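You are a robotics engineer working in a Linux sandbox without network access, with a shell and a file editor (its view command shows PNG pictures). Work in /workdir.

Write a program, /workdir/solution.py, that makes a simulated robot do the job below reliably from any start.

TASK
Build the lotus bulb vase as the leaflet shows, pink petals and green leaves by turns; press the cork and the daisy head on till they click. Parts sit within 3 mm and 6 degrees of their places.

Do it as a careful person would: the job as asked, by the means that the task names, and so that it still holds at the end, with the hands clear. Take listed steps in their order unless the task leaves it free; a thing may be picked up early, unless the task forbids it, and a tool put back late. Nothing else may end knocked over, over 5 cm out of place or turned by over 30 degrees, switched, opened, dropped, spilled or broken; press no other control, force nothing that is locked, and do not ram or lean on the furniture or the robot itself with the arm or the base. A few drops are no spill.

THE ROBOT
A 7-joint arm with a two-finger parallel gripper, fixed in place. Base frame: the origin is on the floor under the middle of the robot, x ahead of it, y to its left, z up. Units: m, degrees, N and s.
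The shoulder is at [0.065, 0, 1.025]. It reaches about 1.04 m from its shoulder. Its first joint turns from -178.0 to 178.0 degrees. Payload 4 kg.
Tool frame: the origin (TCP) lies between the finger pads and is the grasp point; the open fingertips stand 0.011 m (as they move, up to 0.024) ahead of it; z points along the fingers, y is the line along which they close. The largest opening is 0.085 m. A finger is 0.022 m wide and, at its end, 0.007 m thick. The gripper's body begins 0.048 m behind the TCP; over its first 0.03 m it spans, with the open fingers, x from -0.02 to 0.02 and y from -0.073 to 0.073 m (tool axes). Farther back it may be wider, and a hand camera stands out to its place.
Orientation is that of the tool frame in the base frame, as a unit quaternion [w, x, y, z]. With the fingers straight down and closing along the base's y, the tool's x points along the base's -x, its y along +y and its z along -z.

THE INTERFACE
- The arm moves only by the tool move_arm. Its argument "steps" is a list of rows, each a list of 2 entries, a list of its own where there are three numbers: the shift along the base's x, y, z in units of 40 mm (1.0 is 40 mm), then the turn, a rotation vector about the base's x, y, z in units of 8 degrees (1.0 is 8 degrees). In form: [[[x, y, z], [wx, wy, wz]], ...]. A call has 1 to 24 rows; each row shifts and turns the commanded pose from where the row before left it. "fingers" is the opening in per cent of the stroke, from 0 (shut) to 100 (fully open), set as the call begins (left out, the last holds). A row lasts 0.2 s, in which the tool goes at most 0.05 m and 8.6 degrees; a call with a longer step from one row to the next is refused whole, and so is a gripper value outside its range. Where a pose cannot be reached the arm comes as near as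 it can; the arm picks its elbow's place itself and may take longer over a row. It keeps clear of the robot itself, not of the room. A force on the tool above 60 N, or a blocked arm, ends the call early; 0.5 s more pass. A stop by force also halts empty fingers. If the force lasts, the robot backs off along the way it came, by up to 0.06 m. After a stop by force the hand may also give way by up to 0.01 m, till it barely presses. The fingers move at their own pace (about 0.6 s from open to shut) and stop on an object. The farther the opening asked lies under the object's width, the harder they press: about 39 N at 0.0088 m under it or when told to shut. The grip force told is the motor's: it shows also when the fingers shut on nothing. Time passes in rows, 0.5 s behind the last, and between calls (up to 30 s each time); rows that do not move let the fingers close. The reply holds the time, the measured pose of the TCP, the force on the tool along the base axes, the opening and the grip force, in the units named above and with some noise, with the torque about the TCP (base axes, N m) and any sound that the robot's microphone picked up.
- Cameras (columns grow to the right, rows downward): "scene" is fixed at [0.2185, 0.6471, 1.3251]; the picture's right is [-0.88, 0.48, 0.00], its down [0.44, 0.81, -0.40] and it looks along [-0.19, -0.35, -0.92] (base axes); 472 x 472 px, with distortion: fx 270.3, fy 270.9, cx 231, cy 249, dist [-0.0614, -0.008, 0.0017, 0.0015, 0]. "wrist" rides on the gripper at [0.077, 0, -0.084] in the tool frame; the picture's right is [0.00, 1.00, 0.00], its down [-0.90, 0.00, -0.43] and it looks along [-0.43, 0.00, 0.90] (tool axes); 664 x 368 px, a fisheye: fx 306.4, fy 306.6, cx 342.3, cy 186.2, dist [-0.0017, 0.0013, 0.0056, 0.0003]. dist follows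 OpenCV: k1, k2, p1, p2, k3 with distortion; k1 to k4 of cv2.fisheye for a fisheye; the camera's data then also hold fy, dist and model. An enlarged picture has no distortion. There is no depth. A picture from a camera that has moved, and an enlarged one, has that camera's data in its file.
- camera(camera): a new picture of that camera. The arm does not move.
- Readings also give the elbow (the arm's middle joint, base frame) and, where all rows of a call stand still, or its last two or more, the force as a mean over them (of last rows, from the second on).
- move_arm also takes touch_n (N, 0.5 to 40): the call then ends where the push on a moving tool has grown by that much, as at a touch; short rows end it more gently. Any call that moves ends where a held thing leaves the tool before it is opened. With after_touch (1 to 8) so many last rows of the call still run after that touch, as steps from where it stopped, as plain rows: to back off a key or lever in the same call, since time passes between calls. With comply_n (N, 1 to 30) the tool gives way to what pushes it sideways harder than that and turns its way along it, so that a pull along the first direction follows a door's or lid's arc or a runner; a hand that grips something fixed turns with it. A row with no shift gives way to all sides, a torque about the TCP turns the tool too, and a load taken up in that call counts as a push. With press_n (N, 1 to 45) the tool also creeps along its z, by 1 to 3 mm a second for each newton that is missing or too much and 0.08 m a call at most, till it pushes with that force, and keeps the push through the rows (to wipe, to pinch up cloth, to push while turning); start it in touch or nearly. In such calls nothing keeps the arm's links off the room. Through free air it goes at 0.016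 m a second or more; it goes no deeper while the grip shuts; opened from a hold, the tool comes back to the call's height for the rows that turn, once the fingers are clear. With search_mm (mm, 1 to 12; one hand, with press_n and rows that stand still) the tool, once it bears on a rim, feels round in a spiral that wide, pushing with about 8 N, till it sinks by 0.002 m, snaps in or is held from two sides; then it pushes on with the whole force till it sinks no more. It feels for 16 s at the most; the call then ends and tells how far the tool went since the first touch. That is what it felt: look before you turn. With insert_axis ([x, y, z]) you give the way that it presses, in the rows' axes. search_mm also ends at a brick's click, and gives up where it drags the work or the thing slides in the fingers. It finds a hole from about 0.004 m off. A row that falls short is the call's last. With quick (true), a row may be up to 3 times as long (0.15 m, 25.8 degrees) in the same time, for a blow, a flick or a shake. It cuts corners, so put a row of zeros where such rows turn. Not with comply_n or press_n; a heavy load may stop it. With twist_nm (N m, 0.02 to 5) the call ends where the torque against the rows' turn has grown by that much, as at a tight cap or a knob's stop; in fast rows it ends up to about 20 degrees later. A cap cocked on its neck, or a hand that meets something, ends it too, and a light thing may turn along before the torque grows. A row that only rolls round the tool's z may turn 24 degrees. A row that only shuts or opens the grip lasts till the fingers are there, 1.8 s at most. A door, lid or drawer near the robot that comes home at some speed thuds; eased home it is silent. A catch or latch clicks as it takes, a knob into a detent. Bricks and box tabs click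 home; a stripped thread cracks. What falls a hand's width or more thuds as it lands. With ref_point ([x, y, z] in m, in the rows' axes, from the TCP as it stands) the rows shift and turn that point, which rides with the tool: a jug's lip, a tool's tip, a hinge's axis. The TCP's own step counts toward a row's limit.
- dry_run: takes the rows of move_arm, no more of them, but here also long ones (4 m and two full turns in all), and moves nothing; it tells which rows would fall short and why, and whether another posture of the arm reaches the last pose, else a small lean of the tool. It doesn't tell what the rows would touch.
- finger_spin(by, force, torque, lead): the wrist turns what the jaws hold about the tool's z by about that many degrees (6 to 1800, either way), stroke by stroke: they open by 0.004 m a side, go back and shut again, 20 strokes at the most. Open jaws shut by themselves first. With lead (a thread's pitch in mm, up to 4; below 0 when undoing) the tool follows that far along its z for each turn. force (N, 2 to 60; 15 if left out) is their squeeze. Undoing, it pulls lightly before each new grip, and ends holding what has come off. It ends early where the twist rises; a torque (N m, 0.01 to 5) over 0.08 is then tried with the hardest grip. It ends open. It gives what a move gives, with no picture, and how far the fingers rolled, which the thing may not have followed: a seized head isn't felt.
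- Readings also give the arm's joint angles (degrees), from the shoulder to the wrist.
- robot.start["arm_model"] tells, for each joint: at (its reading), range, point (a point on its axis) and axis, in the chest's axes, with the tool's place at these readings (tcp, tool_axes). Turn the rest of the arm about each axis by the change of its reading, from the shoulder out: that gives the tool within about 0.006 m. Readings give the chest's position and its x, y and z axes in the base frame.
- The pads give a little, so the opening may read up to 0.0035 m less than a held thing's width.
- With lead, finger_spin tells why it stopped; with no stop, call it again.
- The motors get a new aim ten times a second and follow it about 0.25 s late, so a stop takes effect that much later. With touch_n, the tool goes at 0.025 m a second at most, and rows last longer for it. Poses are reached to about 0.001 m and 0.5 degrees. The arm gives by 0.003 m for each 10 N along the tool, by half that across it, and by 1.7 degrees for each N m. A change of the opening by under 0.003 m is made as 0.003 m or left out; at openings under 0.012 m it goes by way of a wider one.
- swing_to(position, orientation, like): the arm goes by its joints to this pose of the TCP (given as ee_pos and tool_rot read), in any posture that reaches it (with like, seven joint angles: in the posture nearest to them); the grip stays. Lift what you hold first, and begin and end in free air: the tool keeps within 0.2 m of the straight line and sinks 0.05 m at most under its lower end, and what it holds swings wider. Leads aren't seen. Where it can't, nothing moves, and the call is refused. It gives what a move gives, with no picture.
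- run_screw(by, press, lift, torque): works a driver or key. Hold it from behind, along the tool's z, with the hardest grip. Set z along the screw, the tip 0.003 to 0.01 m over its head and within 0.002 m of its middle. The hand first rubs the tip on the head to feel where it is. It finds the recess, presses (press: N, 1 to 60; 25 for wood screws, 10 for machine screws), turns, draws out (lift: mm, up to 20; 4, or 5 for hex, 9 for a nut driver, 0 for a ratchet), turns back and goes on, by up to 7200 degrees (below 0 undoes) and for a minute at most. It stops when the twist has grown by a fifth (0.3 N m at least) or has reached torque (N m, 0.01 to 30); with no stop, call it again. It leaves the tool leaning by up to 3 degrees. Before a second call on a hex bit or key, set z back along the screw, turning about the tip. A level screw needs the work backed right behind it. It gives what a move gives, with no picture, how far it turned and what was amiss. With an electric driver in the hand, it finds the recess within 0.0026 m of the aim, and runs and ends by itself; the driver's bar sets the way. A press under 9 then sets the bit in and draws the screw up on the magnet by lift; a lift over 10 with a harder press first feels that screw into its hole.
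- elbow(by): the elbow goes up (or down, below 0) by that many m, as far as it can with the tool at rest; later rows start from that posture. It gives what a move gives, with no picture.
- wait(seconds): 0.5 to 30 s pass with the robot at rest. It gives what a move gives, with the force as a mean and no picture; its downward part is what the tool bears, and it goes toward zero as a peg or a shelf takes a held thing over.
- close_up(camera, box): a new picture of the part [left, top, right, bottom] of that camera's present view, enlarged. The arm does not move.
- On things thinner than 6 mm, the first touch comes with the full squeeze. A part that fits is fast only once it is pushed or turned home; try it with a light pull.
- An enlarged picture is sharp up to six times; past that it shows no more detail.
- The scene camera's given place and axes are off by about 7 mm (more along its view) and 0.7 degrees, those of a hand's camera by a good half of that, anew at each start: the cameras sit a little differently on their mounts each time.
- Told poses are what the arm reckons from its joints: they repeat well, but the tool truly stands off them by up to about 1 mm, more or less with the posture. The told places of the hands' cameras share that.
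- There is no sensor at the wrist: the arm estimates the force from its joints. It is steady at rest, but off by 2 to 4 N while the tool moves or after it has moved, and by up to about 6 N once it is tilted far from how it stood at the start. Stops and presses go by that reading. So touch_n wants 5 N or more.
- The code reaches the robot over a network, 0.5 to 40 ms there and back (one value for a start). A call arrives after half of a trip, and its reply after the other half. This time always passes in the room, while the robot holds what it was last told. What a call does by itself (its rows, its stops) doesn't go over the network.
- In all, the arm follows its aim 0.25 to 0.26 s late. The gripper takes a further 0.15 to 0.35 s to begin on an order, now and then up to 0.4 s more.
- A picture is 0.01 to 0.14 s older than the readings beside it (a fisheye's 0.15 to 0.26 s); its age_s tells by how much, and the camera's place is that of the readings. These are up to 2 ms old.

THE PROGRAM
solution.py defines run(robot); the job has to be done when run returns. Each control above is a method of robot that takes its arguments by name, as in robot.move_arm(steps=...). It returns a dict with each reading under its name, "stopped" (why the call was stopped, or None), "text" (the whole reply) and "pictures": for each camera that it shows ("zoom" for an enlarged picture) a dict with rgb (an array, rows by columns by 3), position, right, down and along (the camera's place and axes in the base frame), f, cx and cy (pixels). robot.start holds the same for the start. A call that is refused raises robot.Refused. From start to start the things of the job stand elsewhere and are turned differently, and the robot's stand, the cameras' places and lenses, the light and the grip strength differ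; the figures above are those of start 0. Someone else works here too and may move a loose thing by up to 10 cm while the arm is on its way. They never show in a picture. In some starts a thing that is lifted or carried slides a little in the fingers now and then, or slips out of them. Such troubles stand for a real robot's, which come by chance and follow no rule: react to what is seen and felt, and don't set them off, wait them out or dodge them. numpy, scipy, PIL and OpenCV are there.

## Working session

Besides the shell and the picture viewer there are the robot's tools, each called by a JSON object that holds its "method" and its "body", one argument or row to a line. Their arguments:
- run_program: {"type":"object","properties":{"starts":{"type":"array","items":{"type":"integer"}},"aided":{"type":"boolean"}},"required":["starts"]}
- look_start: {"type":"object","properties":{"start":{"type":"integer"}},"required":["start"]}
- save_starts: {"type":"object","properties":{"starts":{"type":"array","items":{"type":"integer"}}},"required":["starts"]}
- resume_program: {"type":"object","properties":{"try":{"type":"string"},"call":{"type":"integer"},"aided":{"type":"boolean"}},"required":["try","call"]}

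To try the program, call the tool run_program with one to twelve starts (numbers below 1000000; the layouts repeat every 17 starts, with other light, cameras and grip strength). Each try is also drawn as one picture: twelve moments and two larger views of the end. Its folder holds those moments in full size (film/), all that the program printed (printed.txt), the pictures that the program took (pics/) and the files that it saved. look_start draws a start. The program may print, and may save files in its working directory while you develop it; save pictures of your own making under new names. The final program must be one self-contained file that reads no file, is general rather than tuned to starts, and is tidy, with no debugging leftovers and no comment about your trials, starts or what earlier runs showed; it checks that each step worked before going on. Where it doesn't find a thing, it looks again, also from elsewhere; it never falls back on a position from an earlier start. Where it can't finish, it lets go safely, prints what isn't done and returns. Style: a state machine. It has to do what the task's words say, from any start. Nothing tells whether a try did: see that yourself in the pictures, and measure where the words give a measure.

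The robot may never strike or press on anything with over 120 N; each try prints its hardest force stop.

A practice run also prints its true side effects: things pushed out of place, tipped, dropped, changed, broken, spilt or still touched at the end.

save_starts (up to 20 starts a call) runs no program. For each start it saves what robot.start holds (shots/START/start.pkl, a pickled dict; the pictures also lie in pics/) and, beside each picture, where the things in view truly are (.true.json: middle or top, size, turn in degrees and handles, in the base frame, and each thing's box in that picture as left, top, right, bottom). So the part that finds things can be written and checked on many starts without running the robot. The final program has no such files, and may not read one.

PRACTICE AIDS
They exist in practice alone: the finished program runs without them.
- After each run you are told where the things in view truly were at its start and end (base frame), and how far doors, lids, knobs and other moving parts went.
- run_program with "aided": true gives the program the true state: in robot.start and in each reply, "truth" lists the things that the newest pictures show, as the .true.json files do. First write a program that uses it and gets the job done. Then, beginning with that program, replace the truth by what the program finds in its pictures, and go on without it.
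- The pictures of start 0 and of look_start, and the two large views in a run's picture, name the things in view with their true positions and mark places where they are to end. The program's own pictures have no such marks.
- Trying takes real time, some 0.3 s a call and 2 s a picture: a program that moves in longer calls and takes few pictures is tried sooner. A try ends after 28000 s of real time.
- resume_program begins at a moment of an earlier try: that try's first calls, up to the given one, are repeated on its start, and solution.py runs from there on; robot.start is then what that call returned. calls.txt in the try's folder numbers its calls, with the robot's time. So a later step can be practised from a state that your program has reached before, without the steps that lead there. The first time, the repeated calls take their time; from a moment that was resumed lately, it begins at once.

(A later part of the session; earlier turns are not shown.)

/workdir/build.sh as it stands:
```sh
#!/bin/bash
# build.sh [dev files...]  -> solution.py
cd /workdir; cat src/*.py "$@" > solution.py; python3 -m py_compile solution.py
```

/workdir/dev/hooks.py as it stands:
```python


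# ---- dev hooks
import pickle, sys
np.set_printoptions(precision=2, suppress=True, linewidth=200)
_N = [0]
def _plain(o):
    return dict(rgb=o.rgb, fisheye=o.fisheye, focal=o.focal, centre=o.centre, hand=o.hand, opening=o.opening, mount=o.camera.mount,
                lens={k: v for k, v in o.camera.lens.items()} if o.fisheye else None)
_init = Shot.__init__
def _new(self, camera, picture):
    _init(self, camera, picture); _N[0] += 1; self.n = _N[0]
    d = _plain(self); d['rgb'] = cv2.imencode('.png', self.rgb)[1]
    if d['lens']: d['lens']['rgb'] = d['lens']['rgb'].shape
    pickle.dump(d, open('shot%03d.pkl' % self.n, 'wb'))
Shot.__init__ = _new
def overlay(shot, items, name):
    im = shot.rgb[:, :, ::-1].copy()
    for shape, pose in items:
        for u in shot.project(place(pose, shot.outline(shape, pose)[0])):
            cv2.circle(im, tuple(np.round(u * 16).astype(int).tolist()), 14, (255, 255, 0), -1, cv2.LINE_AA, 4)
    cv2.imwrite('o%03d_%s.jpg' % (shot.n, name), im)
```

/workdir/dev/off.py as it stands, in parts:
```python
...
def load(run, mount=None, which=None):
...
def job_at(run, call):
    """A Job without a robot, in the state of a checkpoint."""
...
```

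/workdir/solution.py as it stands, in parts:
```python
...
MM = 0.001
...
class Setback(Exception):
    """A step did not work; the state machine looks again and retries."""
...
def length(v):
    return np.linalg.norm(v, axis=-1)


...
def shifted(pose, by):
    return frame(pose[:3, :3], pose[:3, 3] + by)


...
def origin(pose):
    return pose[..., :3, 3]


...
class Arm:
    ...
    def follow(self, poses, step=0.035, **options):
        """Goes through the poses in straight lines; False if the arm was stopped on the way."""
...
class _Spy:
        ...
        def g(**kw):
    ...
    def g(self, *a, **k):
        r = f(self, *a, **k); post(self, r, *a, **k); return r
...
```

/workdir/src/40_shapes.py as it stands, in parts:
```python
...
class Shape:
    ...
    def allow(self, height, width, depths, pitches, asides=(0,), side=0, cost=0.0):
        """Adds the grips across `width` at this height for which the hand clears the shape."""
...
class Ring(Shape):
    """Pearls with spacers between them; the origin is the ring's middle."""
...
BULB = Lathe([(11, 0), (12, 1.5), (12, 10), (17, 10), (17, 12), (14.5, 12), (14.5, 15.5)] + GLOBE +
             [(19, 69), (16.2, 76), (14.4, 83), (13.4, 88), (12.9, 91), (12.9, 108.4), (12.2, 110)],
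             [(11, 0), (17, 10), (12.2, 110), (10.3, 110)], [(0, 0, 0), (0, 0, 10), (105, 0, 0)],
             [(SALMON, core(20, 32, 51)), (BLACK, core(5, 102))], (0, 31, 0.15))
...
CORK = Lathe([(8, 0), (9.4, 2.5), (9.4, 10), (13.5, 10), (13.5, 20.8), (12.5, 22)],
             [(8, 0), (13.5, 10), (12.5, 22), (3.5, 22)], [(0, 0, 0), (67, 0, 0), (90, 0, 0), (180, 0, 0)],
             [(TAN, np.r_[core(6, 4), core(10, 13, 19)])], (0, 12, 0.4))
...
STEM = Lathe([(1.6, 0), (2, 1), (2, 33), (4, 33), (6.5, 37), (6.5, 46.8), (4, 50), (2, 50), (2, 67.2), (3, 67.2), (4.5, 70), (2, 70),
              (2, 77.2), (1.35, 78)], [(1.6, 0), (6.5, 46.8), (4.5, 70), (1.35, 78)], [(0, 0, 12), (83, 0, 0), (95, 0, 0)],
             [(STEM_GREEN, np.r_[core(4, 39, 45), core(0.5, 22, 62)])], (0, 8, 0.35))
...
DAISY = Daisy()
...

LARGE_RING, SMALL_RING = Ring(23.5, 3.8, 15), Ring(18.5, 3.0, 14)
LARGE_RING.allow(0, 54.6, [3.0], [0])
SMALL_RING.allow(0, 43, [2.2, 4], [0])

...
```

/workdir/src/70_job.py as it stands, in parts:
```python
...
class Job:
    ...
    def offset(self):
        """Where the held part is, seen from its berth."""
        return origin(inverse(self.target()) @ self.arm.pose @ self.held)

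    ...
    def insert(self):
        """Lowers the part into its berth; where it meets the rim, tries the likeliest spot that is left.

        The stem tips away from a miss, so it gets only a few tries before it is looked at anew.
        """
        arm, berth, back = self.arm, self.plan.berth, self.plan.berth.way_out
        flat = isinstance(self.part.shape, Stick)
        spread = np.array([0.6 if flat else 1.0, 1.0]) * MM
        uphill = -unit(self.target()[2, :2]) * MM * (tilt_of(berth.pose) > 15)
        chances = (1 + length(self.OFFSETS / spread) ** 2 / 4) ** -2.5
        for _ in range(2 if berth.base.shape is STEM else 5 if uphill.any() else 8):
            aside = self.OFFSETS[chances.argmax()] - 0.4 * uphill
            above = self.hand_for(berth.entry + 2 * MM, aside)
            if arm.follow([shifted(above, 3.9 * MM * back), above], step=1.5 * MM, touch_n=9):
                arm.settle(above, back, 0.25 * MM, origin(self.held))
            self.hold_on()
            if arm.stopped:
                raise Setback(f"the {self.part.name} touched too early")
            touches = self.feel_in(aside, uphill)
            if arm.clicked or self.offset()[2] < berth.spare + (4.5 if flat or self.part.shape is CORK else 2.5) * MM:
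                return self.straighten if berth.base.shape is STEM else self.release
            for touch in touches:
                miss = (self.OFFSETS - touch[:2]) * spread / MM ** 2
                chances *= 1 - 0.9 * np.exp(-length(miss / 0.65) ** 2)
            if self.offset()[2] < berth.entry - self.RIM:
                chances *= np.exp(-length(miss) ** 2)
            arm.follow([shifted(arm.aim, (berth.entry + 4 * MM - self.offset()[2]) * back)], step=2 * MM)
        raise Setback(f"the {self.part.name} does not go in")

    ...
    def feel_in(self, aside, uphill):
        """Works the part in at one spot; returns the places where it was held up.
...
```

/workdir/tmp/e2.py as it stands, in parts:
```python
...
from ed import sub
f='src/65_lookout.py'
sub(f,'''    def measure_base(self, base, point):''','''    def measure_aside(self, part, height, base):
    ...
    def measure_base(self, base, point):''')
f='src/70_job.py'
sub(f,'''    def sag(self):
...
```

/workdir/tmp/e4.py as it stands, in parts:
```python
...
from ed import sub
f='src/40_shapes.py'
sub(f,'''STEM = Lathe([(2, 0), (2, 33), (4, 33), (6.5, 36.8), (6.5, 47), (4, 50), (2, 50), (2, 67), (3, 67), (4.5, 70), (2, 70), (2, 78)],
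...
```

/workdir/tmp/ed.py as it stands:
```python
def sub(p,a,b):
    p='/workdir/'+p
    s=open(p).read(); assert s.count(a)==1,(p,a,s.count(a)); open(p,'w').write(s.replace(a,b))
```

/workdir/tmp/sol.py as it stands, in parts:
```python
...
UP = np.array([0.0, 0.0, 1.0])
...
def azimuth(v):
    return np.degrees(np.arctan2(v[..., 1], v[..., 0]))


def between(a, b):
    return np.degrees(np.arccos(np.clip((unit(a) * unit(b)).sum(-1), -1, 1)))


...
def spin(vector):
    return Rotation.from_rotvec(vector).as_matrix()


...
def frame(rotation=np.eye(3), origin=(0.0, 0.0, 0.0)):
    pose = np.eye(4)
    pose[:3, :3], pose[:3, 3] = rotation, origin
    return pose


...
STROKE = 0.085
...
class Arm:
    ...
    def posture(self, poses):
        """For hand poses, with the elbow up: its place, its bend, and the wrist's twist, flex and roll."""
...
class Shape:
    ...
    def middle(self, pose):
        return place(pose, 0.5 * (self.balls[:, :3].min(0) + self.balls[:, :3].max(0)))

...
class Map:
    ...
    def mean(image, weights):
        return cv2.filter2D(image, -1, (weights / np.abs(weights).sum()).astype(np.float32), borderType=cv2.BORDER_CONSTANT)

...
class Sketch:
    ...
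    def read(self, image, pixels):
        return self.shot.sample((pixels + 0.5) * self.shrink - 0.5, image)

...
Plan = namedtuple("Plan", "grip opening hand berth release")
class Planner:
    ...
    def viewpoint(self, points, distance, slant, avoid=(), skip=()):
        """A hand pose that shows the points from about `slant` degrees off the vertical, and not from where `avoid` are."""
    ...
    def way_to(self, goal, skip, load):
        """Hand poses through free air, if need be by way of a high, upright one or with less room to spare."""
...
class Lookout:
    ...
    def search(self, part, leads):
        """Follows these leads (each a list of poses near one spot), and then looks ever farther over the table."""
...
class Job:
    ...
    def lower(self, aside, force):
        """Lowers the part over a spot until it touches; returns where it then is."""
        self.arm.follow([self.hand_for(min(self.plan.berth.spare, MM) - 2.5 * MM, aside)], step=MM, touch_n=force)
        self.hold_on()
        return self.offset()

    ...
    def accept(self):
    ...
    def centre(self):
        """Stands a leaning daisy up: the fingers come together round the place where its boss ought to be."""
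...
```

```bash
cd /workdir && cat tmp/ed.py && python3 - <<'E'
import sys; sys.path.insert(0,'tmp')
from ed import sub
sub('src/70_job.py','''            touches = self.feel_in(aside, uphill)
            if arm.clicked or self.offset()[2] < berth.spare + (4.5 if flat or self.part.shape is CORK else 2.5) * MM:
                return self.straighten if berth.base.shape is STEM else self.release
            for touch in touches:
                miss = (self.OFFSETS - touch[:2]) * spread / MM ** 2
                chances *= 1 - 0.9 * np.exp(-length(miss / 0.65) ** 2)
            if self.offset()[2] < berth.entry - self.RIM:
                chances *= np.exp(-length(miss) ** 2)
            arm.follow([shifted(arm.aim, (berth.entry + 4 * MM - self.offset()[2]) * back)], step=2 * MM)
''','''            touches, short = self.feel_in(aside, uphill), self.offset()[2]
            if arm.clicked or -5 * MM < short < berth.spare + (4.5 if flat or self.part.shape is CORK else 2.5) * MM:
                return self.straighten if berth.base.shape is STEM else self.release
            arm.follow([shifted(arm.aim, (berth.entry + 4 * MM - short) * back)], step=2 * MM)
            if short < 0:
                raise Setback(f"the {self.part.name} slid past its seat")
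            for touch in touches:
                miss = (self.OFFSETS - touch[:2]) * spread / MM ** 2
                chances *= 1 - 0.9 * np.exp(-length(miss / 0.65) ** 2)
            if short < berth.entry - self.RIM:
                chances *= np.exp(-length(miss) ** 2)
''')
sub('src/40_shapes.py','''LARGE_RING, SMALL_RING = Ring(23.5, 3.8, 15), Ring(18.5, 3.0, 14)
LARGE_RING.allow(0, 54.6, [3.0], [0])
SMALL_RING.allow(0, 43, [2.2, 4], [0])''','''LARGE_RING, SMALL_RING = Ring(23.7, 3.8, 15), Ring(18.7, 3.2, 14)
LARGE_RING.allow(0, 55, [3.0], [0])
SMALL_RING.allow(0, 43.8, [2.2, 4], [0])''')
E
./build.sh && python3 - <<'E'
import sys; sys.path.insert(0,'/workdir')
import solution as s
print(len(s.LARGE_RING.grips), len(s.SMALL_RING.grips), [ (g.width,g.cost) for g in s.LARGE_RING.grips+s.SMALL_RING.grips], len(s.DAISY.grips), len(s.STEM.grips), len(s.BULB.grips))
sys.path.insert(0,'/workdir/tmp')
import solution_073 as s
print(len(s.LARGE_RING.grips), len(s.SMALL_RING.grips), [ (g.width,g.cost) for g in s.LARGE_RING.grips+s.SMALL_RING.grips], len(s.DAISY.grips), len(s.STEM.grips), len(s.BULB.grips))
E
grep -h -A3 "^GRASP small ring" runs/070*/log.txt | head -30
```

```text
def sub(p,a,b):
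    p='/workdir/'+p
    s=open(p).read(); assert s.count(a)==1,(p,a,s.count(a)); open(p,'w').write(s.replace(a,b))
1 2 [(0.055, np.float64(0.0)), (0.0438, np.float64(0.22499999999999998)), (0.0438, np.float64(0.0))] 45 216 67
1 2 [(0.0546, np.float64(0.0)), (0.043000000000000003, np.float64(0.22499999999999998)), (0.043000000000000003, np.float64(0.0))] 51 216 67
GRASP small ring #117 cpu 76
     #119 5 {'touch_n': 7} z798.5 F [-0.9, -0.1, 3.0] w57.5 0.1 |  | 
     #120 2 {'touch_n': 7} z795.9 F [-0.6, 1.3, 2.6] w57.5 0.0 |  | 
     #121 3 {'fingers': 40.0} z795.8 F [-0.6, -0.1, 1.8] w42.8 52.7 |  | 
--
GRASP small ring #128 cpu 77
     #130 5 {'touch_n': 7} z799.0 F [1.9, 2.2, 2.5] w56.8 0.0 |  | 
     #131 8 {'touch_n': 9} z798.9 F [0.3, 2.2, 1.0] w56.8 0.1 |  | 
     #132 8 {'touch_n': 9} z798.2 F [0.6, 2.3, 1.6] w56.8 0.1 |  | 
--
GRASP small ring #107 cpu 72
     #109 5 {'touch_n': 7} z798.9 F [0.3, 0.1, -0.9] w57.2 0.0 |  | 
     #110 8 {'touch_n': 9} z799.4 F [-0.7, -0.6, 0.4] w57.2 0.1 |  | 
     #111 8 {'touch_n': 9} z798.6 F [-0.4, 0.3, -0.3] w57.2 0.0 |  | 
--
GRASP small ring #102 cpu 68
     #104 5 {'touch_n': 7} z797.3 F [0.8, 0.6, 1.7] w57.1 0.1 |  | 
     #105 2 {'touch_n': 7} z795.6 F [0.3, 1.2, 0.7] w57.1 0.2 |  | 
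     #106 3 {'fingers': 40.0} z795.7 F [0.2, 0.8, 0.3] w43.5 27.2 |  | 
--
GRASP small ring #130 cpu 75
     #132 5 {'touch_n': 7} z798.3 F [-1.0, 0.8, 0.6] w56.8 0.1 |  | 
     #133 9 {'touch_n': 9} z798.9 F [-1.0, 1.1, 0.1] w56.8 0.0 |  | 
     #134 3 {'touch_n': 7} z795.5 F [0.2, 2.1, 0.7] w56.8 0.1 |  | 
--
GRASP small ring #106 cpu 73
     #108 5 {'touch_n': 7} z798.8 F [0.4, 1.2, -0.1] w57.2 0.1 |  | 
     #109 3 {'touch_n': 7} z796.2 F [-1.2, -0.1, 0.7] w57.2 0.0 |  | 
     #110 3 {'fingers': 40.0} z796.5 F [-0.9, 0.2, 0.5] w43.6 27.5 |  | 
--
```

```bash
cd /workdir && ./build.sh dev/hooks.py dev/log.py && python3 -c "
import sys; sys.path.insert(0,'.')
import solution as s
print(s.origin(s.DAISY.grips[0].hand), s.DAISY.grips[0].width)"
```

```text
[0.   0.   0.04] 0.017
```

{"method": "run_program", "body": {
  "starts": [175,176,177,178,179,180,181,182,183,184]
}}

```text
start 175: the program ran to its end; ended at 4024 s after 1476 calls; force stops 0; side effects: none; picture: runs/076_start175/film.png
truly, at the start (base frame, m): slotted lotus disc middle [0.506, 0.338, 0.774], turned -49.0 degrees; pink craft stick petal middle [0.206, 0.471, 0.812], turned 51.0 degrees; green craft stick leaf middle [0.282, 0.41, 0.801], turned 51.0 degrees; pink craft stick petal middle [0.295, 0.502, 0.812], turned 51.0 degrees; green craft stick leaf middle [0.243, 0.441, 0.801], turned 51.0 degrees; pink craft stick petal middle [0.323, 0.377, 0.812], turned 51.0 degrees; green craft stick leaf middle [0.255, 0.535, 0.801], turned 51.0 degrees; pink craft stick petal middle [0.373, 0.44, 0.812], turned 51.0 degrees; green craft stick leaf middle [0.332, 0.472, 0.801], turned 51.0 degrees; large pearl ring middle [0.524, 0.121, 0.779], turned -46.0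 degrees; dabbed bulb middle [0.602, 0.191, 0.825], turned -46.0 degrees; small pearl ring middle [0.572, 0.071, 0.778], turned -46.0 degrees; flower stem middle [0.662, 0.151, 0.807], turned -46.0 degrees; cork middle [0.584, -0.013, 0.779], turned -67.0 degrees; daisy head middle [0.65, 0.049, 0.779], turned -46.0 degrees; trimmings board middle [0.601, 0.106, 0.77], turned -46.0 degrees
truly, at the end (base frame, m): slotted lotus disc middle [0.506, 0.338, 0.774], turned -49.0 degrees; pink craft stick petal middle [0.553, 0.379, 0.807], turned -49.0 degrees; green craft stick leaf middle [0.447, 0.343, 0.797], turned 86.0 degrees; pink craft stick petal middle [0.547, 0.291, 0.807], turned 41.0 degrees; green craft stick leaf middle [0.51, 0.396, 0.797], turned -4.0 degrees; pink craft stick petal middle [0.465, 0.386, 0.807], turned 41.0 degrees; green craft stick leaf middle [0.564, 0.334, 0.797], turned -94.0 degrees; pink craft stick petal middle [0.458, 0.297, 0.807], turned 131.0 degrees; green craft stick leaf middle [0.501, 0.28, 0.797], turned -4.0 degrees; large pearl ring middle [0.506, 0.338, 0.784], turned -28.0 degrees; dabbed bulb middle [0.506, 0.339, 0.833], turned -28.0 degrees; small pearl ring middle [0.506, 0.339, 0.857], turned 31.0 degrees; flower stem middle [0.506, 0.339, 0.921], turned -25.0 degrees; cork middle [0.506, 0.339, 0.889], turned -41.0 degrees; daisy head middle [0.506, 0.339, 0.963], turned -13.0 degrees; lotus leaflet middle [0.622, 0.532, 0.893], turned -41.0 degrees
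 1821, in measure_aside
    pairs += [(upper.pose, lower.pose)] * (min(upper.score, lower.score) > self.PRESENT)
             ~~~~~~~~~~~~~~~~~~~~~~~~~~~^~~~~~~~~~~~~~~~~~~~~~~~~~~~~~~~~~~~~~~~~~~~~~~~
TypeError: can't multiply sequence by non-int of type 'numpy.bool'

Setback: can't multiply sequence by non-int of type 'numpy.bool'
1442   File "solution.py", line 2231, in accept
    self.sag = self.lookout.measure_aside(self.part, berth.pose[2, 3], self.seated[berth.base].base)
               ~~~~~~~~~~~~~~~~~~~~~~~~~~^^^^^^^^^^^^^^^^^^^^^^^^^^^^^^^^^^^^^^^^^^^^^^^^^^^^^^^^^^^
  File "solution.py", line 2521, in _ma
    r = _ma0(self, part, height, base); del self.match
  File "solution.py", line 1821, in measure_aside
    pairs += [(upper.pose, lower.pose)] * (min(upper.score, lower.score) > self.PRESENT)
             ~~~~~~~~~~~~~~~~~~~~~~~~~~~^~~~~~~~~~~~~~~~~~~~~~~~~~~~~~~~~~~~~~~~~~~~~~~~
TypeError: can't multiply sequence by non-int of type 'numpy.bool'

Setback: can't multiply sequence by non-int of type 'numpy.bool'
1457   File "solution.py", line 2231, in accept
    self.sag = self.lookout.measure_aside(self.part, berth.pose[2, 3], self.seated[berth.base].base)
               ~~~~~~~~~~~~~~~~~~~~~~~~~~^^^^^^^^^^^^^^^^^^^^^^^^^^^^^^^^^^^^^^^^^^^^^^^^^^^^^^^^^^^
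  File "solution.py", line 2521, in _ma
    r = _ma0(self, part, height, base); del self.match
  File "solution.py", line 1821, in measure_aside
    pairs += [(upper.pose, lower.pose)] * (min(upper.score, lower.score) > self.PRESENT)
             ~~~~~~~~~~~~~~~~~~~~~~~~~~~^~~~~~~~~~~~~~~~~~~~~~~~~~~~~~~~~~~~~~~~~~~~~~~~
TypeError: can't multiply sequence by non-int of type 'numpy.bool'

Setback: can't multiply sequence by non-int of type 'numpy.bool'
1473   File "solution.py", line 2231, in accept
    self.sag = self.lookout.measure_aside(self.part, berth.pose[2, 3], self.seated[berth.base].base)
               ~~~~~~~~~~~~~~~~~~~~~~~~~~^^^^^^^^^^^^^^^^^^^^^^^^^^^^^^^^^^^^^^^^^^^^^^^^^^^^^^^^^^^
  File "solution.py", line 2521, in _ma
    r = _ma0(self, part, height, base); del self.match
  File "solution.py", line 1821, in measure_aside
    pairs += [(upper.pose, lower.pose)] * (min(upper.score, lower.score) > self.PRESENT)
             ~~~~~~~~~~~~~~~~~~~~~~~~~~~^~~~~~~~~~~~~~~~~~~~~~~~~~~~~~~~~~~~~~~~~~~~~~~~
TypeError: can't multiply sequence by non-int of type 'numpy.bool'

Setback: can't multiply sequence by non-int of type 'numpy.bool'
Not done: daisy.
calls 1476 shots 366 cpu 1756

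start 176: the simulator could not run this start; take another

start 177: the simulator could not run this start; take another

start 178: the simulator could not run this start; take another

start 179: the program did not end by itself; ended at 1727 s after 840 calls; force stops 0; side effects: none; picture: runs/076_start179/film.png
truly, at the start (base frame, m): slotted lotus disc middle [0.369, 0.34, 0.774], turned -40.0 degrees; pink craft stick petal middle [0.068, 0.515, 0.812], turned 52.0 degrees; green craft stick leaf middle [0.146, 0.455, 0.801], turned 52.0 degrees; pink craft stick petal middle [0.157, 0.547, 0.812], turned 52.0 degrees; green craft stick leaf middle [0.106, 0.486, 0.801], turned 52.0 degrees; pink craft stick petal middle [0.186, 0.423, 0.812], turned 52.0 degrees; green craft stick leaf middle [0.116, 0.58, 0.801], turned 52.0 degrees; pink craft stick petal middle [0.236, 0.486, 0.812], turned 52.0 degrees; green craft stick leaf middle [0.195, 0.518, 0.801], turned 52.0 degrees; large pearl ring middle [0.417, 0.161, 0.779], turned -45.0 degrees; dabbed bulb middle [0.495, 0.232, 0.825], turned -45.0 degrees; small pearl ring middle [0.467, 0.112, 0.778], turned -45.0 degrees; flower stem middle [0.555, 0.193, 0.807], turned -45.0 degrees; cork middle [0.508, 0.01, 0.779], turned -39.0 degrees; daisy head middle [0.545, 0.09, 0.779], turned -45.0 degrees; trimmings board middle [0.495, 0.147, 0.77], turned -45.0 degrees
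truly, at the end (base frame, m): slotted lotus disc middle [0.369, 0.34, 0.774], turned -40.0 degrees; pink craft stick petal middle [0.329, 0.291, 0.807], turned -40.0 degrees; green craft stick leaf middle [0.364, 0.398, 0.797], turned 5.0 degrees; pink craft stick petal middle [0.418, 0.299, 0.807], turned 50.0 degrees; green craft stick leaf middle [0.427, 0.345, 0.797], turned -85.0 degrees; pink craft stick petal middle [0.41, 0.388, 0.807], turned -40.0 degrees; green craft stick leaf middle [0.311, 0.334, 0.797], turned 95.0 degrees; pink craft stick petal middle [0.321, 0.38, 0.807], turned 50.0 degrees; green craft stick leaf middle [0.375, 0.282, 0.797], turned -175.0 degrees; large pearl ring middle [0.369, 0.341, 0.784], turned 13.0 degrees; dabbed bulb middle [0.369, 0.34, 0.833], turned -17.0 degrees; small pearl ring middle [0.369, 0.34, 0.857], turned 23.0 degrees; flower stem middle [0.37, 0.34, 0.921], turned -32.0 degrees; cork middle [0.369, 0.34, 0.889], turned -1.0 degrees; daisy head middle [0.371, 0.34, 0.963], turned -10.0 degrees; trimmings board middle [0.495, 0.147, 0.77], turned -45.0 degrees
, base); del self.match
  File "solution.py", line 1821, in measure_aside
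    pairs += [(upper.pose, lower.pose)] * (min(upper.score, lower.score) > self.PRESENT)
             ~~~~~~~~~~~~~~~~~~~~~~~~~~~^~~~~~~~~~~~~~~~~~~~~~~~~~~~~~~~~~~~~~~~~~~~~~~~
TypeError: can't multiply sequence by non-int of type 'numpy.bool'

Setback: can't multiply sequence by non-int of type 'numpy.bool'
794   File "solution.py", line 2231, in accept
    self.sag = self.lookout.measure_aside(self.part, berth.pose[2, 3], self.seated[berth.base].base)
               ~~~~~~~~~~~~~~~~~~~~~~~~~~^^^^^^^^^^^^^^^^^^^^^^^^^^^^^^^^^^^^^^^^^^^^^^^^^^^^^^^^^^^
  File "solution.py", line 2521, in _ma
    r = _ma0(self, part, height, base); del self.match
  File "solution.py", line 1821, in measure_aside
    pairs += [(upper.pose, lower.pose)] * (min(upper.score, lower.score) > self.PRESENT)
             ~~~~~~~~~~~~~~~~~~~~~~~~~~~^~~~~~~~~~~~~~~~~~~~~~~~~~~~~~~~~~~~~~~~~~~~~~~~
TypeError: can't multiply sequence by non-int of type 'numpy.bool'

Setback: can't multiply sequence by non-int of type 'numpy.bool'
810   File "solution.py", line 2231, in accept
    self.sag = self.lookout.measure_aside(self.part, berth.pose[2, 3], self.seated[berth.base].base)
               ~~~~~~~~~~~~~~~~~~~~~~~~~~^^^^^^^^^^^^^^^^^^^^^^^^^^^^^^^^^^^^^^^^^^^^^^^^^^^^^^^^^^^
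  File "solution.py", line 2521, in _ma
    r = _ma0(self, part, height, base); del self.match
  File "solution.py", line 1821, in measure_aside
    pairs += [(upper.pose, lower.pose)] * (min(upper.score, lower.score) > self.PRESENT)
             ~~~~~~~~~~~~~~~~~~~~~~~~~~~^~~~~~~~~~~~~~~~~~~~~~~~~~~~~~~~~~~~~~~~~~~~~~~~
TypeError: can't multiply sequence by non-int of type 'numpy.bool'

Setback: can't multiply sequence by non-int of type 'numpy.bool'
826   File "solution.py", line 2231, in accept
    self.sag = self.lookout.measure_aside(self.part, berth.pose[2, 3], self.seated[berth.base].base)
               ~~~~~~~~~~~~~~~~~~~~~~~~~~^^^^^^^^^^^^^^^^^^^^^^^^^^^^^^^^^^^^^^^^^^^^^^^^^^^^^^^^^^^
  File "solution.py", line 2521, in _ma
    r = _ma0(self, part, height, base); del self.match
  File "solution.py", line 1821, in measure_aside
    pairs += [(upper.pose, lower.pose)] * (min(upper.score, lower.score) > self.PRESENT)
             ~~~~~~~~~~~~~~~~~~~~~~~~~~~^~~~~~~~~~~~~~~~~~~~~~~~~~~~~~~~~~~~~~~~~~~~~~~~
TypeError: can't multiply sequence by non-int of type 'numpy.bool'

Setback: can't multiply sequence by non-int of type 'numpy.bool'

start 180: the program ran to its end; ended at 4107 s after 1484 calls; force stops 0; side effects: none; picture: runs/076_start180/film.png
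truly, at the start (base frame, m): slotted lotus disc middle [0.413, 0.372, 0.774], turned -132.0 degrees; pink craft stick petal middle [0.131, 0.561, 0.812], turned 53.0 degrees; green craft stick leaf middle [0.209, 0.502, 0.801], turned 53.0 degrees; pink craft stick petal middle [0.219, 0.594, 0.812], turned 53.0 degrees; green craft stick leaf middle [0.169, 0.532, 0.801], turned 53.0 degrees; pink craft stick petal middle [0.25, 0.47, 0.812], turned 53.0 degrees; green craft stick leaf middle [0.178, 0.626, 0.801], turned 53.0 degrees; pink craft stick petal middle [0.299, 0.534, 0.812], turned 53.0 degrees; green craft stick leaf middle [0.257, 0.565, 0.801], turned 53.0 degrees; large pearl ring middle [0.46, 0.198, 0.779], turned -45.0 degrees; dabbed bulb middle [0.537, 0.269, 0.825], turned -45.0 degrees; small pearl ring middle [0.509, 0.149, 0.778], turned -45.0 degrees; flower stem middle [0.597, 0.23, 0.807], turned -45.0 degrees; cork middle [0.648, 0.284, 0.772], turned 153.0 degrees; daisy head middle [0.53, 0.026, 0.779], turned 57.0 degrees; trimmings board middle [0.537, 0.184, 0.77], turned -45.0 degrees
truly, at the end (base frame, m): slotted lotus disc middle [0.413, 0.372, 0.774], turned -132.0 degrees; pink craft stick petal middle [0.371, 0.325, 0.807], turned -42.0 degrees; green craft stick leaf middle [0.355, 0.369, 0.797], turned 93.0 degrees; pink craft stick petal middle [0.459, 0.329, 0.807], turned 48.0 degrees; green craft stick leaf middle [0.41, 0.43, 0.797], turned 3.0 degrees; pink craft stick petal middle [0.456, 0.418, 0.807], turned -42.0 degrees; green craft stick leaf middle [0.471, 0.375, 0.797], turned 93.0 degrees; pink craft stick petal middle [0.367, 0.414, 0.807], turned 48.0 degrees; green craft stick leaf middle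 [0.416, 0.313, 0.797], turned -177.0 degrees; large pearl ring middle [0.413, 0.372, 0.784], turned -4.0 degrees; dabbed bulb middle [0.413, 0.372, 0.833], turned -35.0 degrees; small pearl ring middle [0.413, 0.372, 0.857], turned 2.0 degrees; flower stem middle [0.414, 0.372, 0.921], turned -20.0 degrees; cork middle [0.413, 0.372, 0.889], turned -154.0 degrees; daisy head middle [0.416, 0.373, 0.963], turned 92.0 degrees; trimmings board middle [0.537, 0.184, 0.77], turned -45.0 degrees
 1821, in measure_aside
    pairs += [(upper.pose, lower.pose)] * (min(upper.score, lower.score) > self.PRESENT)
             ~~~~~~~~~~~~~~~~~~~~~~~~~~~^~~~~~~~~~~~~~~~~~~~~~~~~~~~~~~~~~~~~~~~~~~~~~~~
TypeError: can't multiply sequence by non-int of type 'numpy.bool'

Setback: can't multiply sequence by non-int of type 'numpy.bool'
1451   File "solution.py", line 2231, in accept
    self.sag = self.lookout.measure_aside(self.part, berth.pose[2, 3], self.seated[berth.base].base)
               ~~~~~~~~~~~~~~~~~~~~~~~~~~^^^^^^^^^^^^^^^^^^^^^^^^^^^^^^^^^^^^^^^^^^^^^^^^^^^^^^^^^^^
  File "solution.py", line 2521, in _ma
    r = _ma0(self, part, height, base); del self.match
  File "solution.py", line 1821, in measure_aside
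    pairs += [(upper.pose, lower.pose)] * (min(upper.score, lower.score) > self.PRESENT)
             ~~~~~~~~~~~~~~~~~~~~~~~~~~~^~~~~~~~~~~~~~~~~~~~~~~~~~~~~~~~~~~~~~~~~~~~~~~~
TypeError: can't multiply sequence by non-int of type 'numpy.bool'

Setback: can't multiply sequence by non-int of type 'numpy.bool'
1466   File "solution.py", line 2231, in accept
    self.sag = self.lookout.measure_aside(self.part, berth.pose[2, 3], self.seated[berth.base].base)
               ~~~~~~~~~~~~~~~~~~~~~~~~~~^^^^^^^^^^^^^^^^^^^^^^^^^^^^^^^^^^^^^^^^^^^^^^^^^^^^^^^^^^^
  File "solution.py", line 2521, in _ma
    r = _ma0(self, part, height, base); del self.match
  File "solution.py", line 1821, in measure_aside
    pairs += [(upper.pose, lower.pose)] * (min(upper.score, lower.score) > self.PRESENT)
             ~~~~~~~~~~~~~~~~~~~~~~~~~~~^~~~~~~~~~~~~~~~~~~~~~~~~~~~~~~~~~~~~~~~~~~~~~~~
TypeError: can't multiply sequence by non-int of type 'numpy.bool'

Setback: can't multiply sequence by non-int of type 'numpy.bool'
1481   File "solution.py", line 2231, in accept
    self.sag = self.lookout.measure_aside(self.part, berth.pose[2, 3], self.seated[berth.base].base)
               ~~~~~~~~~~~~~~~~~~~~~~~~~~^^^^^^^^^^^^^^^^^^^^^^^^^^^^^^^^^^^^^^^^^^^^^^^^^^^^^^^^^^^
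  File "solution.py", line 2521, in _ma
    r = _ma0(self, part, height, base); del self.match
  File "solution.py", line 1821, in measure_aside
    pairs += [(upper.pose, lower.pose)] * (min(upper.score, lower.score) > self.PRESENT)
             ~~~~~~~~~~~~~~~~~~~~~~~~~~~^~~~~~~~~~~~~~~~~~~~~~~~~~~~~~~~~~~~~~~~~~~~~~~~
TypeError: can't multiply sequence by non-int of type 'numpy.bool'

Setback: can't multiply sequence by non-int of type 'numpy.bool'
Not done: daisy.
calls 1484 shots 361 cpu 1841

start 181: the simulator could not run this start; take another

start 182: the simulator could not run this start; take another

start 183: the simulator could not run this start; take another

start 184: the program ran to its end; ended at 4306 s after 1534 calls; force stops 0; side effects: none; picture: runs/076_start184/film.png
truly, at the start (base frame, m): slotted lotus disc middle [0.392, 0.357, 0.774], turned -38.0 degrees; pink craft stick petal middle [0.143, 0.573, 0.812], turned 46.0 degrees; green craft stick leaf middle [0.213, 0.505, 0.801], turned 46.0 degrees; pink craft stick petal middle [0.235, 0.595, 0.812], turned 46.0 degrees; green craft stick leaf middle [0.177, 0.54, 0.801], turned 46.0 degrees; pink craft stick petal middle [0.25, 0.468, 0.812], turned 46.0 degrees; green craft stick leaf middle [0.197, 0.632, 0.801], turned 46.0 degrees; pink craft stick petal middle [0.306, 0.526, 0.812], turned 46.0 degrees; green craft stick leaf middle [0.269, 0.562, 0.801], turned 46.0 degrees; large pearl ring middle [0.453, 0.2, 0.779], turned -45.0 degrees; dabbed bulb middle [0.682, 0.366, 0.786], turned -53.0 degrees; small pearl ring middle [0.502, 0.15, 0.778], turned -45.0 degrees; flower stem middle [0.591, 0.231, 0.807], turned -45.0 degrees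; cork middle [0.38, 0.168, 0.779], turned -129.0 degrees; daisy head middle [0.488, 0.032, 0.771], turned 159.0 degrees; petal board middle [0.223, 0.551, 0.769], turned -44.0 degrees
truly, at the end (base frame, m): slotted lotus disc middle [0.392, 0.357, 0.774], turned -38.0 degrees; pink craft stick petal middle [0.353, 0.308, 0.807], turned -38.0 degrees; green craft stick leaf middle [0.398, 0.299, 0.797], turned -173.0 degrees; pink craft stick petal middle [0.441, 0.318, 0.807], turned -128.0 degrees; green craft stick leaf middle [0.45, 0.364, 0.797], turned -83.0 degrees; pink craft stick petal middle [0.431, 0.406, 0.807], turned -38.0 degrees; green craft stick leaf middle [0.334, 0.35, 0.797], turned 97.0 degrees; pink craft stick petal middle [0.343, 0.397, 0.807], turned 52.0 degrees; green craft stick leaf middle [0.385, 0.415, 0.797], turned 7.0 degrees; large pearl ring middle [0.392, 0.357, 0.784], turned 0.0 degrees; dabbed bulb middle [0.392, 0.357, 0.833], turned 48.0 degrees; small pearl ring middle [0.392, 0.357, 0.857], turned -80.0 degrees; flower stem middle [0.392, 0.357, 0.921], turned -25.0 degrees; cork middle [0.392, 0.357, 0.889], turned -100.0 degrees; daisy head middle [0.392, 0.357, 0.964], turned -158.0 degrees; lotus leaflet middle [0.545, 0.6, 0.893], turned -46.0 degrees
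 1821, in measure_aside
    pairs += [(upper.pose, lower.pose)] * (min(upper.score, lower.score) > self.PRESENT)
             ~~~~~~~~~~~~~~~~~~~~~~~~~~~^~~~~~~~~~~~~~~~~~~~~~~~~~~~~~~~~~~~~~~~~~~~~~~~
TypeError: can't multiply sequence by non-int of type 'numpy.bool'

Setback: can't multiply sequence by non-int of type 'numpy.bool'
1497   File "solution.py", line 2231, in accept
    self.sag = self.lookout.measure_aside(self.part, berth.pose[2, 3], self.seated[berth.base].base)
               ~~~~~~~~~~~~~~~~~~~~~~~~~~^^^^^^^^^^^^^^^^^^^^^^^^^^^^^^^^^^^^^^^^^^^^^^^^^^^^^^^^^^^
  File "solution.py", line 2521, in _ma
    r = _ma0(self, part, height, base); del self.match
  File "solution.py", line 1821, in measure_aside
    pairs += [(upper.pose, lower.pose)] * (min(upper.score, lower.score) > self.PRESENT)
             ~~~~~~~~~~~~~~~~~~~~~~~~~~~^~~~~~~~~~~~~~~~~~~~~~~~~~~~~~~~~~~~~~~~~~~~~~~~
TypeError: can't multiply sequence by non-int of type 'numpy.bool'

Setback: can't multiply sequence by non-int of type 'numpy.bool'
1514   File "solution.py", line 2231, in accept
    self.sag = self.lookout.measure_aside(self.part, berth.pose[2, 3], self.seated[berth.base].base)
               ~~~~~~~~~~~~~~~~~~~~~~~~~~^^^^^^^^^^^^^^^^^^^^^^^^^^^^^^^^^^^^^^^^^^^^^^^^^^^^^^^^^^^
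  File "solution.py", line 2521, in _ma
    r = _ma0(self, part, height, base); del self.match
  File "solution.py", line 1821, in measure_aside
    pairs += [(upper.pose, lower.pose)] * (min(upper.score, lower.score) > self.PRESENT)
             ~~~~~~~~~~~~~~~~~~~~~~~~~~~^~~~~~~~~~~~~~~~~~~~~~~~~~~~~~~~~~~~~~~~~~~~~~~~
TypeError: can't multiply sequence by non-int of type 'numpy.bool'

Setback: can't multiply sequence by non-int of type 'numpy.bool'
1530   File "solution.py", line 2231, in accept
    self.sag = self.lookout.measure_aside(self.part, berth.pose[2, 3], self.seated[berth.base].base)
               ~~~~~~~~~~~~~~~~~~~~~~~~~~^^^^^^^^^^^^^^^^^^^^^^^^^^^^^^^^^^^^^^^^^^^^^^^^^^^^^^^^^^^
  File "solution.py", line 2521, in _ma
    r = _ma0(self, part, height, base); del self.match
  File "solution.py", line 1821, in measure_aside
    pairs += [(upper.pose, lower.pose)] * (min(upper.score, lower.score) > self.PRESENT)
             ~~~~~~~~~~~~~~~~~~~~~~~~~~~^~~~~~~~~~~~~~~~~~~~~~~~~~~~~~~~~~~~~~~~~~~~~~~~
TypeError: can't multiply sequence by non-int of type 'numpy.bool'

Setback: can't multiply sequence by non-int of type 'numpy.bool'
Not done: daisy.
calls 1534 shots 361 cpu 1757
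```

```bash
cd /workdir && python3 - <<'E'
import sys; sys.path.insert(0,'tmp')
from ed import sub
sub('src/65_lookout.py','''                pairs += [(upper.pose, lower.pose)] * (min(upper.score, lower.score) > self.PRESENT)
''','''                if min(upper.score, lower.score) > self.PRESENT:
                    pairs.append((upper.pose, lower.pose))
''')
E
ls runs | grep 076; for d in runs/076*; do echo $d $(ls $d | wc -l) $(grep -c RECOVER $d/log.txt) $(grep -c "multiply" $d/log.txt); done; free -m; nproc; cat dev/off.py; grep -n '\] \* (' src/*.py
```

```text
076_start175
076_start176
076_start177
076_start178
076_start179
076_start180
076_start181
076_start182
076_start183
076_start184
runs/076_start175 703 62 61
runs/076_start176 348 18 17
runs/076_start177 343 16 15
runs/076_start178 388 23 23
runs/076_start179 361 20 20
runs/076_start180 692 61 61
runs/076_start181 429 27 26
runs/076_start182 389 24 24
runs/076_start183 418 27 27
runs/076_start184 692 61 61
               total        used        free      shared  buff/cache   available
Mem:            3987         464        2697          13        1129        3523
Swap:              0           0           0
2
# offline helpers: load saved shots as Shot objects
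import sys, glob, pickle, types, time
src = ''.join(open(f).read() for f in sorted(glob.glob('/workdir/src/*.py')))
open('/workdir/tmp/sol.py', 'w').write(src); sys.path.insert(0, '/workdir/tmp')
from sol import *
import sol
np.set_printoptions(precision=2, suppress=True, linewidth=200)
class FakeCam(Camera):
    def __init__(s, mount): s.mount = mount; s.lens = None
def load(run, mount=None, which=None):
    cam = FakeCam(mount); shots = {}
    for f in sorted(glob.glob(run + '/shot*.pkl')):
        n = int(f[-7:-4])
        d = pickle.load(open(f, 'rb'))
        if d['lens']: cam.lens = d['lens']
        if which is not None and n not in which: continue
        s = Shot.__new__(Shot); s.rgb = cv2.imdecode(d['rgb'], 1); s.n = n
        s.camera = cam if mount is not None else FakeCam(d['mount']); s.camera.lens = cam.lens
        s.image = cv2.GaussianBlur(s.rgb.astype(np.float32), (0, 0), 0.9); s.size = np.array(s.rgb.shape[1::-1])
        for k in ('fisheye', 'focal', 'centre', 'hand', 'opening'): setattr(s, k, d[k])
        s.extra = d; s.mask = None; s.echoes = []; shots[n] = s
    return shots
def draw(shot, items, im=None, col=(255, 255, 0), screen=None):
    im = shot.rgb[:, :, ::-1].copy() if im is None else im
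    for shape, pose in items:
        for u in shot.project(place(pose, shot.outline(shape, pose, screen)[0])):
            cv2.circle(im, tuple(np.round(u * 16).astype(int).tolist()), 12, col, -1, cv2.LINE_AA, 4)
    return im
def mont(ims, cols, size, out='/workdir/tmp/m.png', labels=None):
    ims = [np.clip(a, 0, 255).astype(np.uint8) for a in ims]; ims = [a if a.ndim == 3 else cv2.cvtColor(a, cv2.COLOR_GRAY2BGR) for a in ims]
    ims = [cv2.resize(a, None, fx=size / max(a.shape[:2]), fy=size / max(a.shape[:2]), interpolation=cv2.INTER_AREA) for a in ims]
    H = max(a.shape[0] for a in ims); W = max(a.shape[1] for a in ims); M = np.zeros(((len(ims) + cols - 1) // cols * H, cols * W, 3), np.uint8)
    for i, a in enumerate(ims):
        if labels: cv2.putText(a, str(labels[i]), (4, 14), 0, .5, (255, 0, 255), 1)
        M[i // cols * H:i // cols * H + a.shape[0], i % cols * W:i % cols * W + a.shape[1]] = a
    cv2.imwrite(out, M)
def scene_at(run, call):
    """Scene, white and checkpoint dict of the last checkpoint at or before a call."""
    f = [f for f in sorted(glob.glob(run + '/ck*.pkl'), key=lambda f: int(f.split('ck')[-1][:-4])) if int(f.split('ck')[-1][:-4]) <= call][-1]
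    d = pickle.load(open(f, 'rb')); sc = Scene(d['table'])
    for t, v in zip([sc.disc, sc.leaflet] + sc.boards + sc.parts, d['things']): vars(t).update(v)
    return sc, d['white'], d
class _R: pass
def job_at(run, call):
    """A Job without a robot, in the state of a checkpoint."""
    r = _R(); r.start = pickle.load(open('/workdir/shots/0/start.pkl', 'rb')); job = Job(r)
    sc, white, d = scene_at(run, call)
    for t, v in zip([job.scene.disc, job.scene.leaflet] + job.scene.boards + job.scene.parts, d['things']): vars(t).update(v)
    job.scene.table = d['table']; job.camera.mount = d['mount']; job.lookout.white = white; job.arm.shoulder = d['shoulder']; job.arm.links = d['links']
    job.arm.aim = job.arm.pose = d['aim']; job.arm.joints[6] = job.arm.posture(d['aim'])[4]
    for i, s in d['seated'].items(): job.seated[job.scene.parts[i]] = next(b for b in job.free_seats(job.scene.parts[i].name) if b.seat == s)
    return job
src/30_camera.py:22:        return self.lens["f"] * points[..., :2] * (bent / radius)[..., None] + [self.lens["cx"], self.lens["cy"]]
src/40_shapes.py:188:        crossing = points + share[:, None] * (eye - points)
src/70_job.py:110:        stack, missing = [berth.base] * (berth.base is not self.scene.ground), []
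```

```bash
cd /workdir && for s in 175 176 177 178 179 180 181 182 183 184; do echo == $s; grep RECOVER runs/076_start$s/log.txt | grep -v multiply; done; grep -n -B22 -A12 -m1 "multiply" runs/076_start180/log.txt | cut -c1-200; grep -h -A1 "^RELEASE daisy" runs/076*/log.txt | grep short
```

```text
== 175
RECOVER small ring #110 cpu 78 the hand did not get where it should (stopped in row 8: the held thing left the tool; the commanded pose is now the measured one)
== 176
RECOVER daisy #485 cpu 128 there is no way to move the daisy
== 177
RECOVER bulb #68 cpu 79 there is no way to move the bulb
== 178
== 179
== 180
== 181
RECOVER cork #139 cpu 73 the fingers missed the cork
== 182
== 183
== 184
555-     #511 8 {'touch_n': 9} z997.4 F [0.2, -0.3, 1.8] w16.7 40.5 |  | 
556-       at [-0.8  0.   9.8] aim [-0. -0.]
557-     #512 9 {'touch_n': 9} z997.3 F [-0.6, -1.4, 1.8] w16.7 40.2 |  | 
558-       at [0.2 0.4 9.7] aim [-0. -0.]
559-     #513 9 {'touch_n': 9} z997.6 F [0.1, -1.6, 1.4] w16.7 40.4 |  | 
560-       at [ 0.5  0.4 10. ] aim [-0. -0.]
561-     #514 8 {'touch_n': 9} z997.1 F [-0.1, -1.0, 1.3] w16.7 40.2 |  | 
562-       at [0.1 0.6 9.5] aim [-0. -0.]
563-     #515 9 {'touch_n': 9} z997.0 F [0.3, -0.8, 1.5] w16.7 40.2 |  | 
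564-       at [0.5 0.3 9.4] aim [-0. -0.]
565-     #516 12 {'touch_n': 5} z994.4 F [-0.6, -0.4, 2.6] w16.7 40.6 | stopped in row 9: the force on the tool changed by as much as was asked | 
566-       at [ 1.  -0.   6.8] aim [-0.  0.]
567-     #519 3 {} z993.1 F [-1.0, -0.2, 9.5] w16.7 40.4 |  | 
568-     #520 3 {} z991.7 F [-0.5, 0.6, 10.6] w16.7 40.8 |  | 
569-     #521 3 {} z991.3 F [-0.5, 0.2, 12.3] w16.7 40.7 |  | 
570-     #522 3 {} z987.4 F [-0.2, 0.1, 9.3] w16.7 40.8 |  | heard: snap
571-STRAIGHTEN daisy #524 cpu 145
572-RELEASE daisy #526 cpu 145
573-   short -0.22
574-CHECK daisy #529 cpu 145
575-   measure daisy 0.83/0.92 [ 2.71 -0.69  0.41] mm [0.7 2.4 0.2] deg shot 119 of 1 off axis [22]
576-   off [ 2.71 -0.69  0.41] mm [0.7 2.4 0.2] deg
577:RECOVER daisy #534 cpu 145 can't multiply sequence by non-int of type 'numpy.bool'
578-STAND_BACK daisy #534 cpu 145
579-LOCATE daisy #537 cpu 145
580-   study daisy True 0.85/0.83 [416.8 371.6 963.5] axis az 29 tilt 2.4 x tilt 92.1 sunk -163.8 from [413. 370. 963.] shots [121, 122, 123] cpu 153
581-RECOVER daisy #549 cpu 154 can't multiply sequence by non-int of type 'numpy.bool'
582-STAND_BACK daisy #549 cpu 154
583-LOCATE daisy #552 cpu 154
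584-   study daisy True 0.87/0.66 [416.6 371.8 963.4] axis az 29 tilt 2.5 x tilt 92.2 sunk -163.7 from [413. 370. 963.] shots [125, 126, 127] cpu 180
585-RECOVER daisy #565 cpu 180 can't multiply sequence by non-int of type 'numpy.bool'
586-STAND_BACK daisy #565 cpu 180
587-LOCATE daisy #568 cpu 180
588-   study daisy True 0.87/0.64 [416.5 371.7 963.7] axis az 28 tilt 2.5 x tilt 92.3 sunk -164.0 from [413. 370. 963.] shots [129, 130, 131] cpu 211
589-RECOVER daisy #580 cpu 211 can't multiply sequence by non-int of type 'numpy.bool'
   short -0.18
   short -1.46
   short -0.83
   short 0.44
   short -0.41
   short -0.22
   short 0.12
   short -0.69
   short -0.49
   short 1.06
```

```bash
cd /workdir && cat > tmp/aside_off.py <<'E'
# offline: accept -> measure_aside -> centre with saved pictures and a perfect fake arm
import sys,re; sys.path.insert(0,'/workdir/dev')
from off import *
for st in sys.argv[1:]:
    run='/workdir/runs/076_start'+st
    L=open(run+'/log.txt').read().split('\n')
    i=next(k for k,l in enumerate(L) if 'multiply' in l)
    n=int(re.search(r'shot (\d+)',[l for l in L[:i] if 'measure daisy' in l][-1])[1])+1
    call=int(re.search(r'#(\d+)',next(l for l in L[i:] if l.startswith('LOCATE')))[1])
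    job=job_at(run,call); part=job.part=job.scene.parts[-1]; part.pose=part.last
    shots=load(run,which=[n,n+4,n+8]); seq=iter([shots[n],shots[n+4]])
    arm=job.arm; arm.clicked=True; arm.opening=0.037; job.camera.lens=shots[n].camera.lens
    views=[]
    def view(points,radius,distance,slant,avoid=(),skip=()):
        p=np.reshape(points,(-1,3)); h=job.planner.viewpoint(p,distance,slant,avoid,skip); e=origin(h@job.camera.mount)-p.mean(0)
        way=job.planner.way_to(h,(),np.zeros((0,4))); views.append((round(float(azimuth(e))),round(float(between(e,UP))),way is not None)); arm.aim=arm.pose=h
        return next(seq)
    job.lookout.view=view
    m0=job.lookout.match; seen=[]
    def m(p,s,*a,**k):
        r=m0(p,s,*a,**k); seen.append('%.2f/%.2f'%r[:2]); return r
    job.lookout.match=m
    nxt=job.accept()
    d=job.scene.disc.pose
    print(st,nxt.__name__,np.round(job.sag*1000,1),'check said',np.round((DAISY.middle(part.pose)-origin(d))[:2]*1000,1),seen,views)
    if nxt==job.centre:
        log=[]
        def send(rows,**o):
            p=arm.aim
            for s,r in rows: p=frame(spin(np.radians(np.array(r)*8))@p[:3,:3],origin(p)+np.array(s)*.04)
            arm.pose=p; arm.stopped=None; arm.elbow=arm.posture(p)[0]; arm.joints[6]=arm.posture(p)[4]
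            if 'fingers' in o: arm.opening=round(o['fingers']*STROKE/100,4); log.append((arm.opening,np.round((origin(p)-origin(d))*1000,1).tolist()))
        arm.send=send
        job.plan=Plan(DAISY.grips[0],0,None,None,None)
        print('   ',job.centre().__name__,log)
E
time python3 tmp/aside_off.py 175 179 180 184 176 177 178 181 182 183
```

```text
175 centre [ 1.6 -0.6  0. ] check said [-0.4  0.8] ['0.78/0.92', '0.63/0.35', '0.78/0.94', '0.64/0.26'] [(163, 44, True), (-67, 38, True)]
    check [(0.035, [-12.1, -88.7, 279.3]), (0.021, [-2.1, 1.3, 209.4]), (0.0175, [-2.1, 1.3, 209.4]), (0.023, [-2.1, 1.3, 209.4])]
179 choose [1.4 0.2 0. ] check said [1.  0.4] ['0.88/0.92', '0.81/0.67', '0.84/0.94', '0.80/0.72'] [(130, 37, True), (-25, 41, True)]
180 centre [2.6 1.5 0. ] check said [2.9 0.9] ['0.84/0.87', '0.79/0.74', '0.84/0.92', '0.87/0.72'] [(163, 44, True), (-67, 38, True)]
    check [(0.035, [-13.9, -91.1, 274.4]), (0.021, [-0.2, -0.9, 209.4]), (0.0175, [-0.2, -0.9, 209.4]), (0.023, [-0.2, -0.9, 209.4])]
184 choose [0.8 0.1 0. ] check said [ 0.3 -0. ] ['0.80/0.89', '0.84/0.69', '0.82/0.88', '0.83/0.80'] [(129, 37, True), (-25, 41, True)]
176 choose [-0.5 -0.   0. ] check said [-0.8 -0. ] ['0.86/0.94', '0.88/0.85', '0.80/0.92', '0.86/0.84'] [(-74, 44, True), (115, 41, True)]
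177 centre [1.7 1.5 0. ] check said [1.2 1. ] ['0.89/0.92', '0.81/0.82', '0.92/0.92', '0.86/0.84'] [(169, 36, True), (-73, 44, True)]
    check [(0.035, [-16.3, -82.3, 283.4]), (0.021, [-0.7, -0.5, 209.4]), (0.0175, [-0.7, -0.5, 209.4]), (0.023, [-0.7, -0.5, 209.4])]
178 centre [2.2 1.7 0. ] check said [1.9 2. ] ['0.91/0.94', '0.82/0.80', '0.90/0.95', '0.77/0.77'] [(158, 38, True), (-73, 44, True)]
    check [(0.035, [-14.2, -80.6, 277.7]), (0.021, [-0.6, -0.0, 209.3]), (0.0175, [-0.6, -0.0, 209.3]), (0.023, [-0.6, -0.0, 209.3])]
181 centre [2.8 1.3 0. ] check said [2.7 1.7] ['0.78/0.91', '0.85/0.87', '0.79/0.94', '0.80/0.81'] [(163, 44, True), (-68, 38, True)]
    check [(0.035, [-15.1, -94.5, 275.2]), (0.021, [-0.6, 0.2, 209.3]), (0.0175, [-0.6, 0.2, 209.3]), (0.023, [-0.6, 0.2, 209.3])]
182 centre [2.9 2.9 0. ] check said [2.4 3. ] ['0.78/0.91', '0.82/0.81', '0.84/0.90', '0.83/0.78'] [(129, 38, True), (-67, 38, True)]
    check [(0.035, [-17.5, -88.5, 270.7]), (0.021, [-0.9, -0.4, 209.0]), (0.0175, [-0.9, -0.4, 209.0]), (0.023, [-0.9, -0.4, 209.0])]
183 choose [1.4 0.4 0. ] check said [1.3 0.4] ['0.80/0.92', '0.85/0.82', '0.83/0.93', '0.85/0.78'] [(163, 44, True), (-68, 38, True)]
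real	0m8.274s
user	0m10.295s
sys	0m0.642s
```

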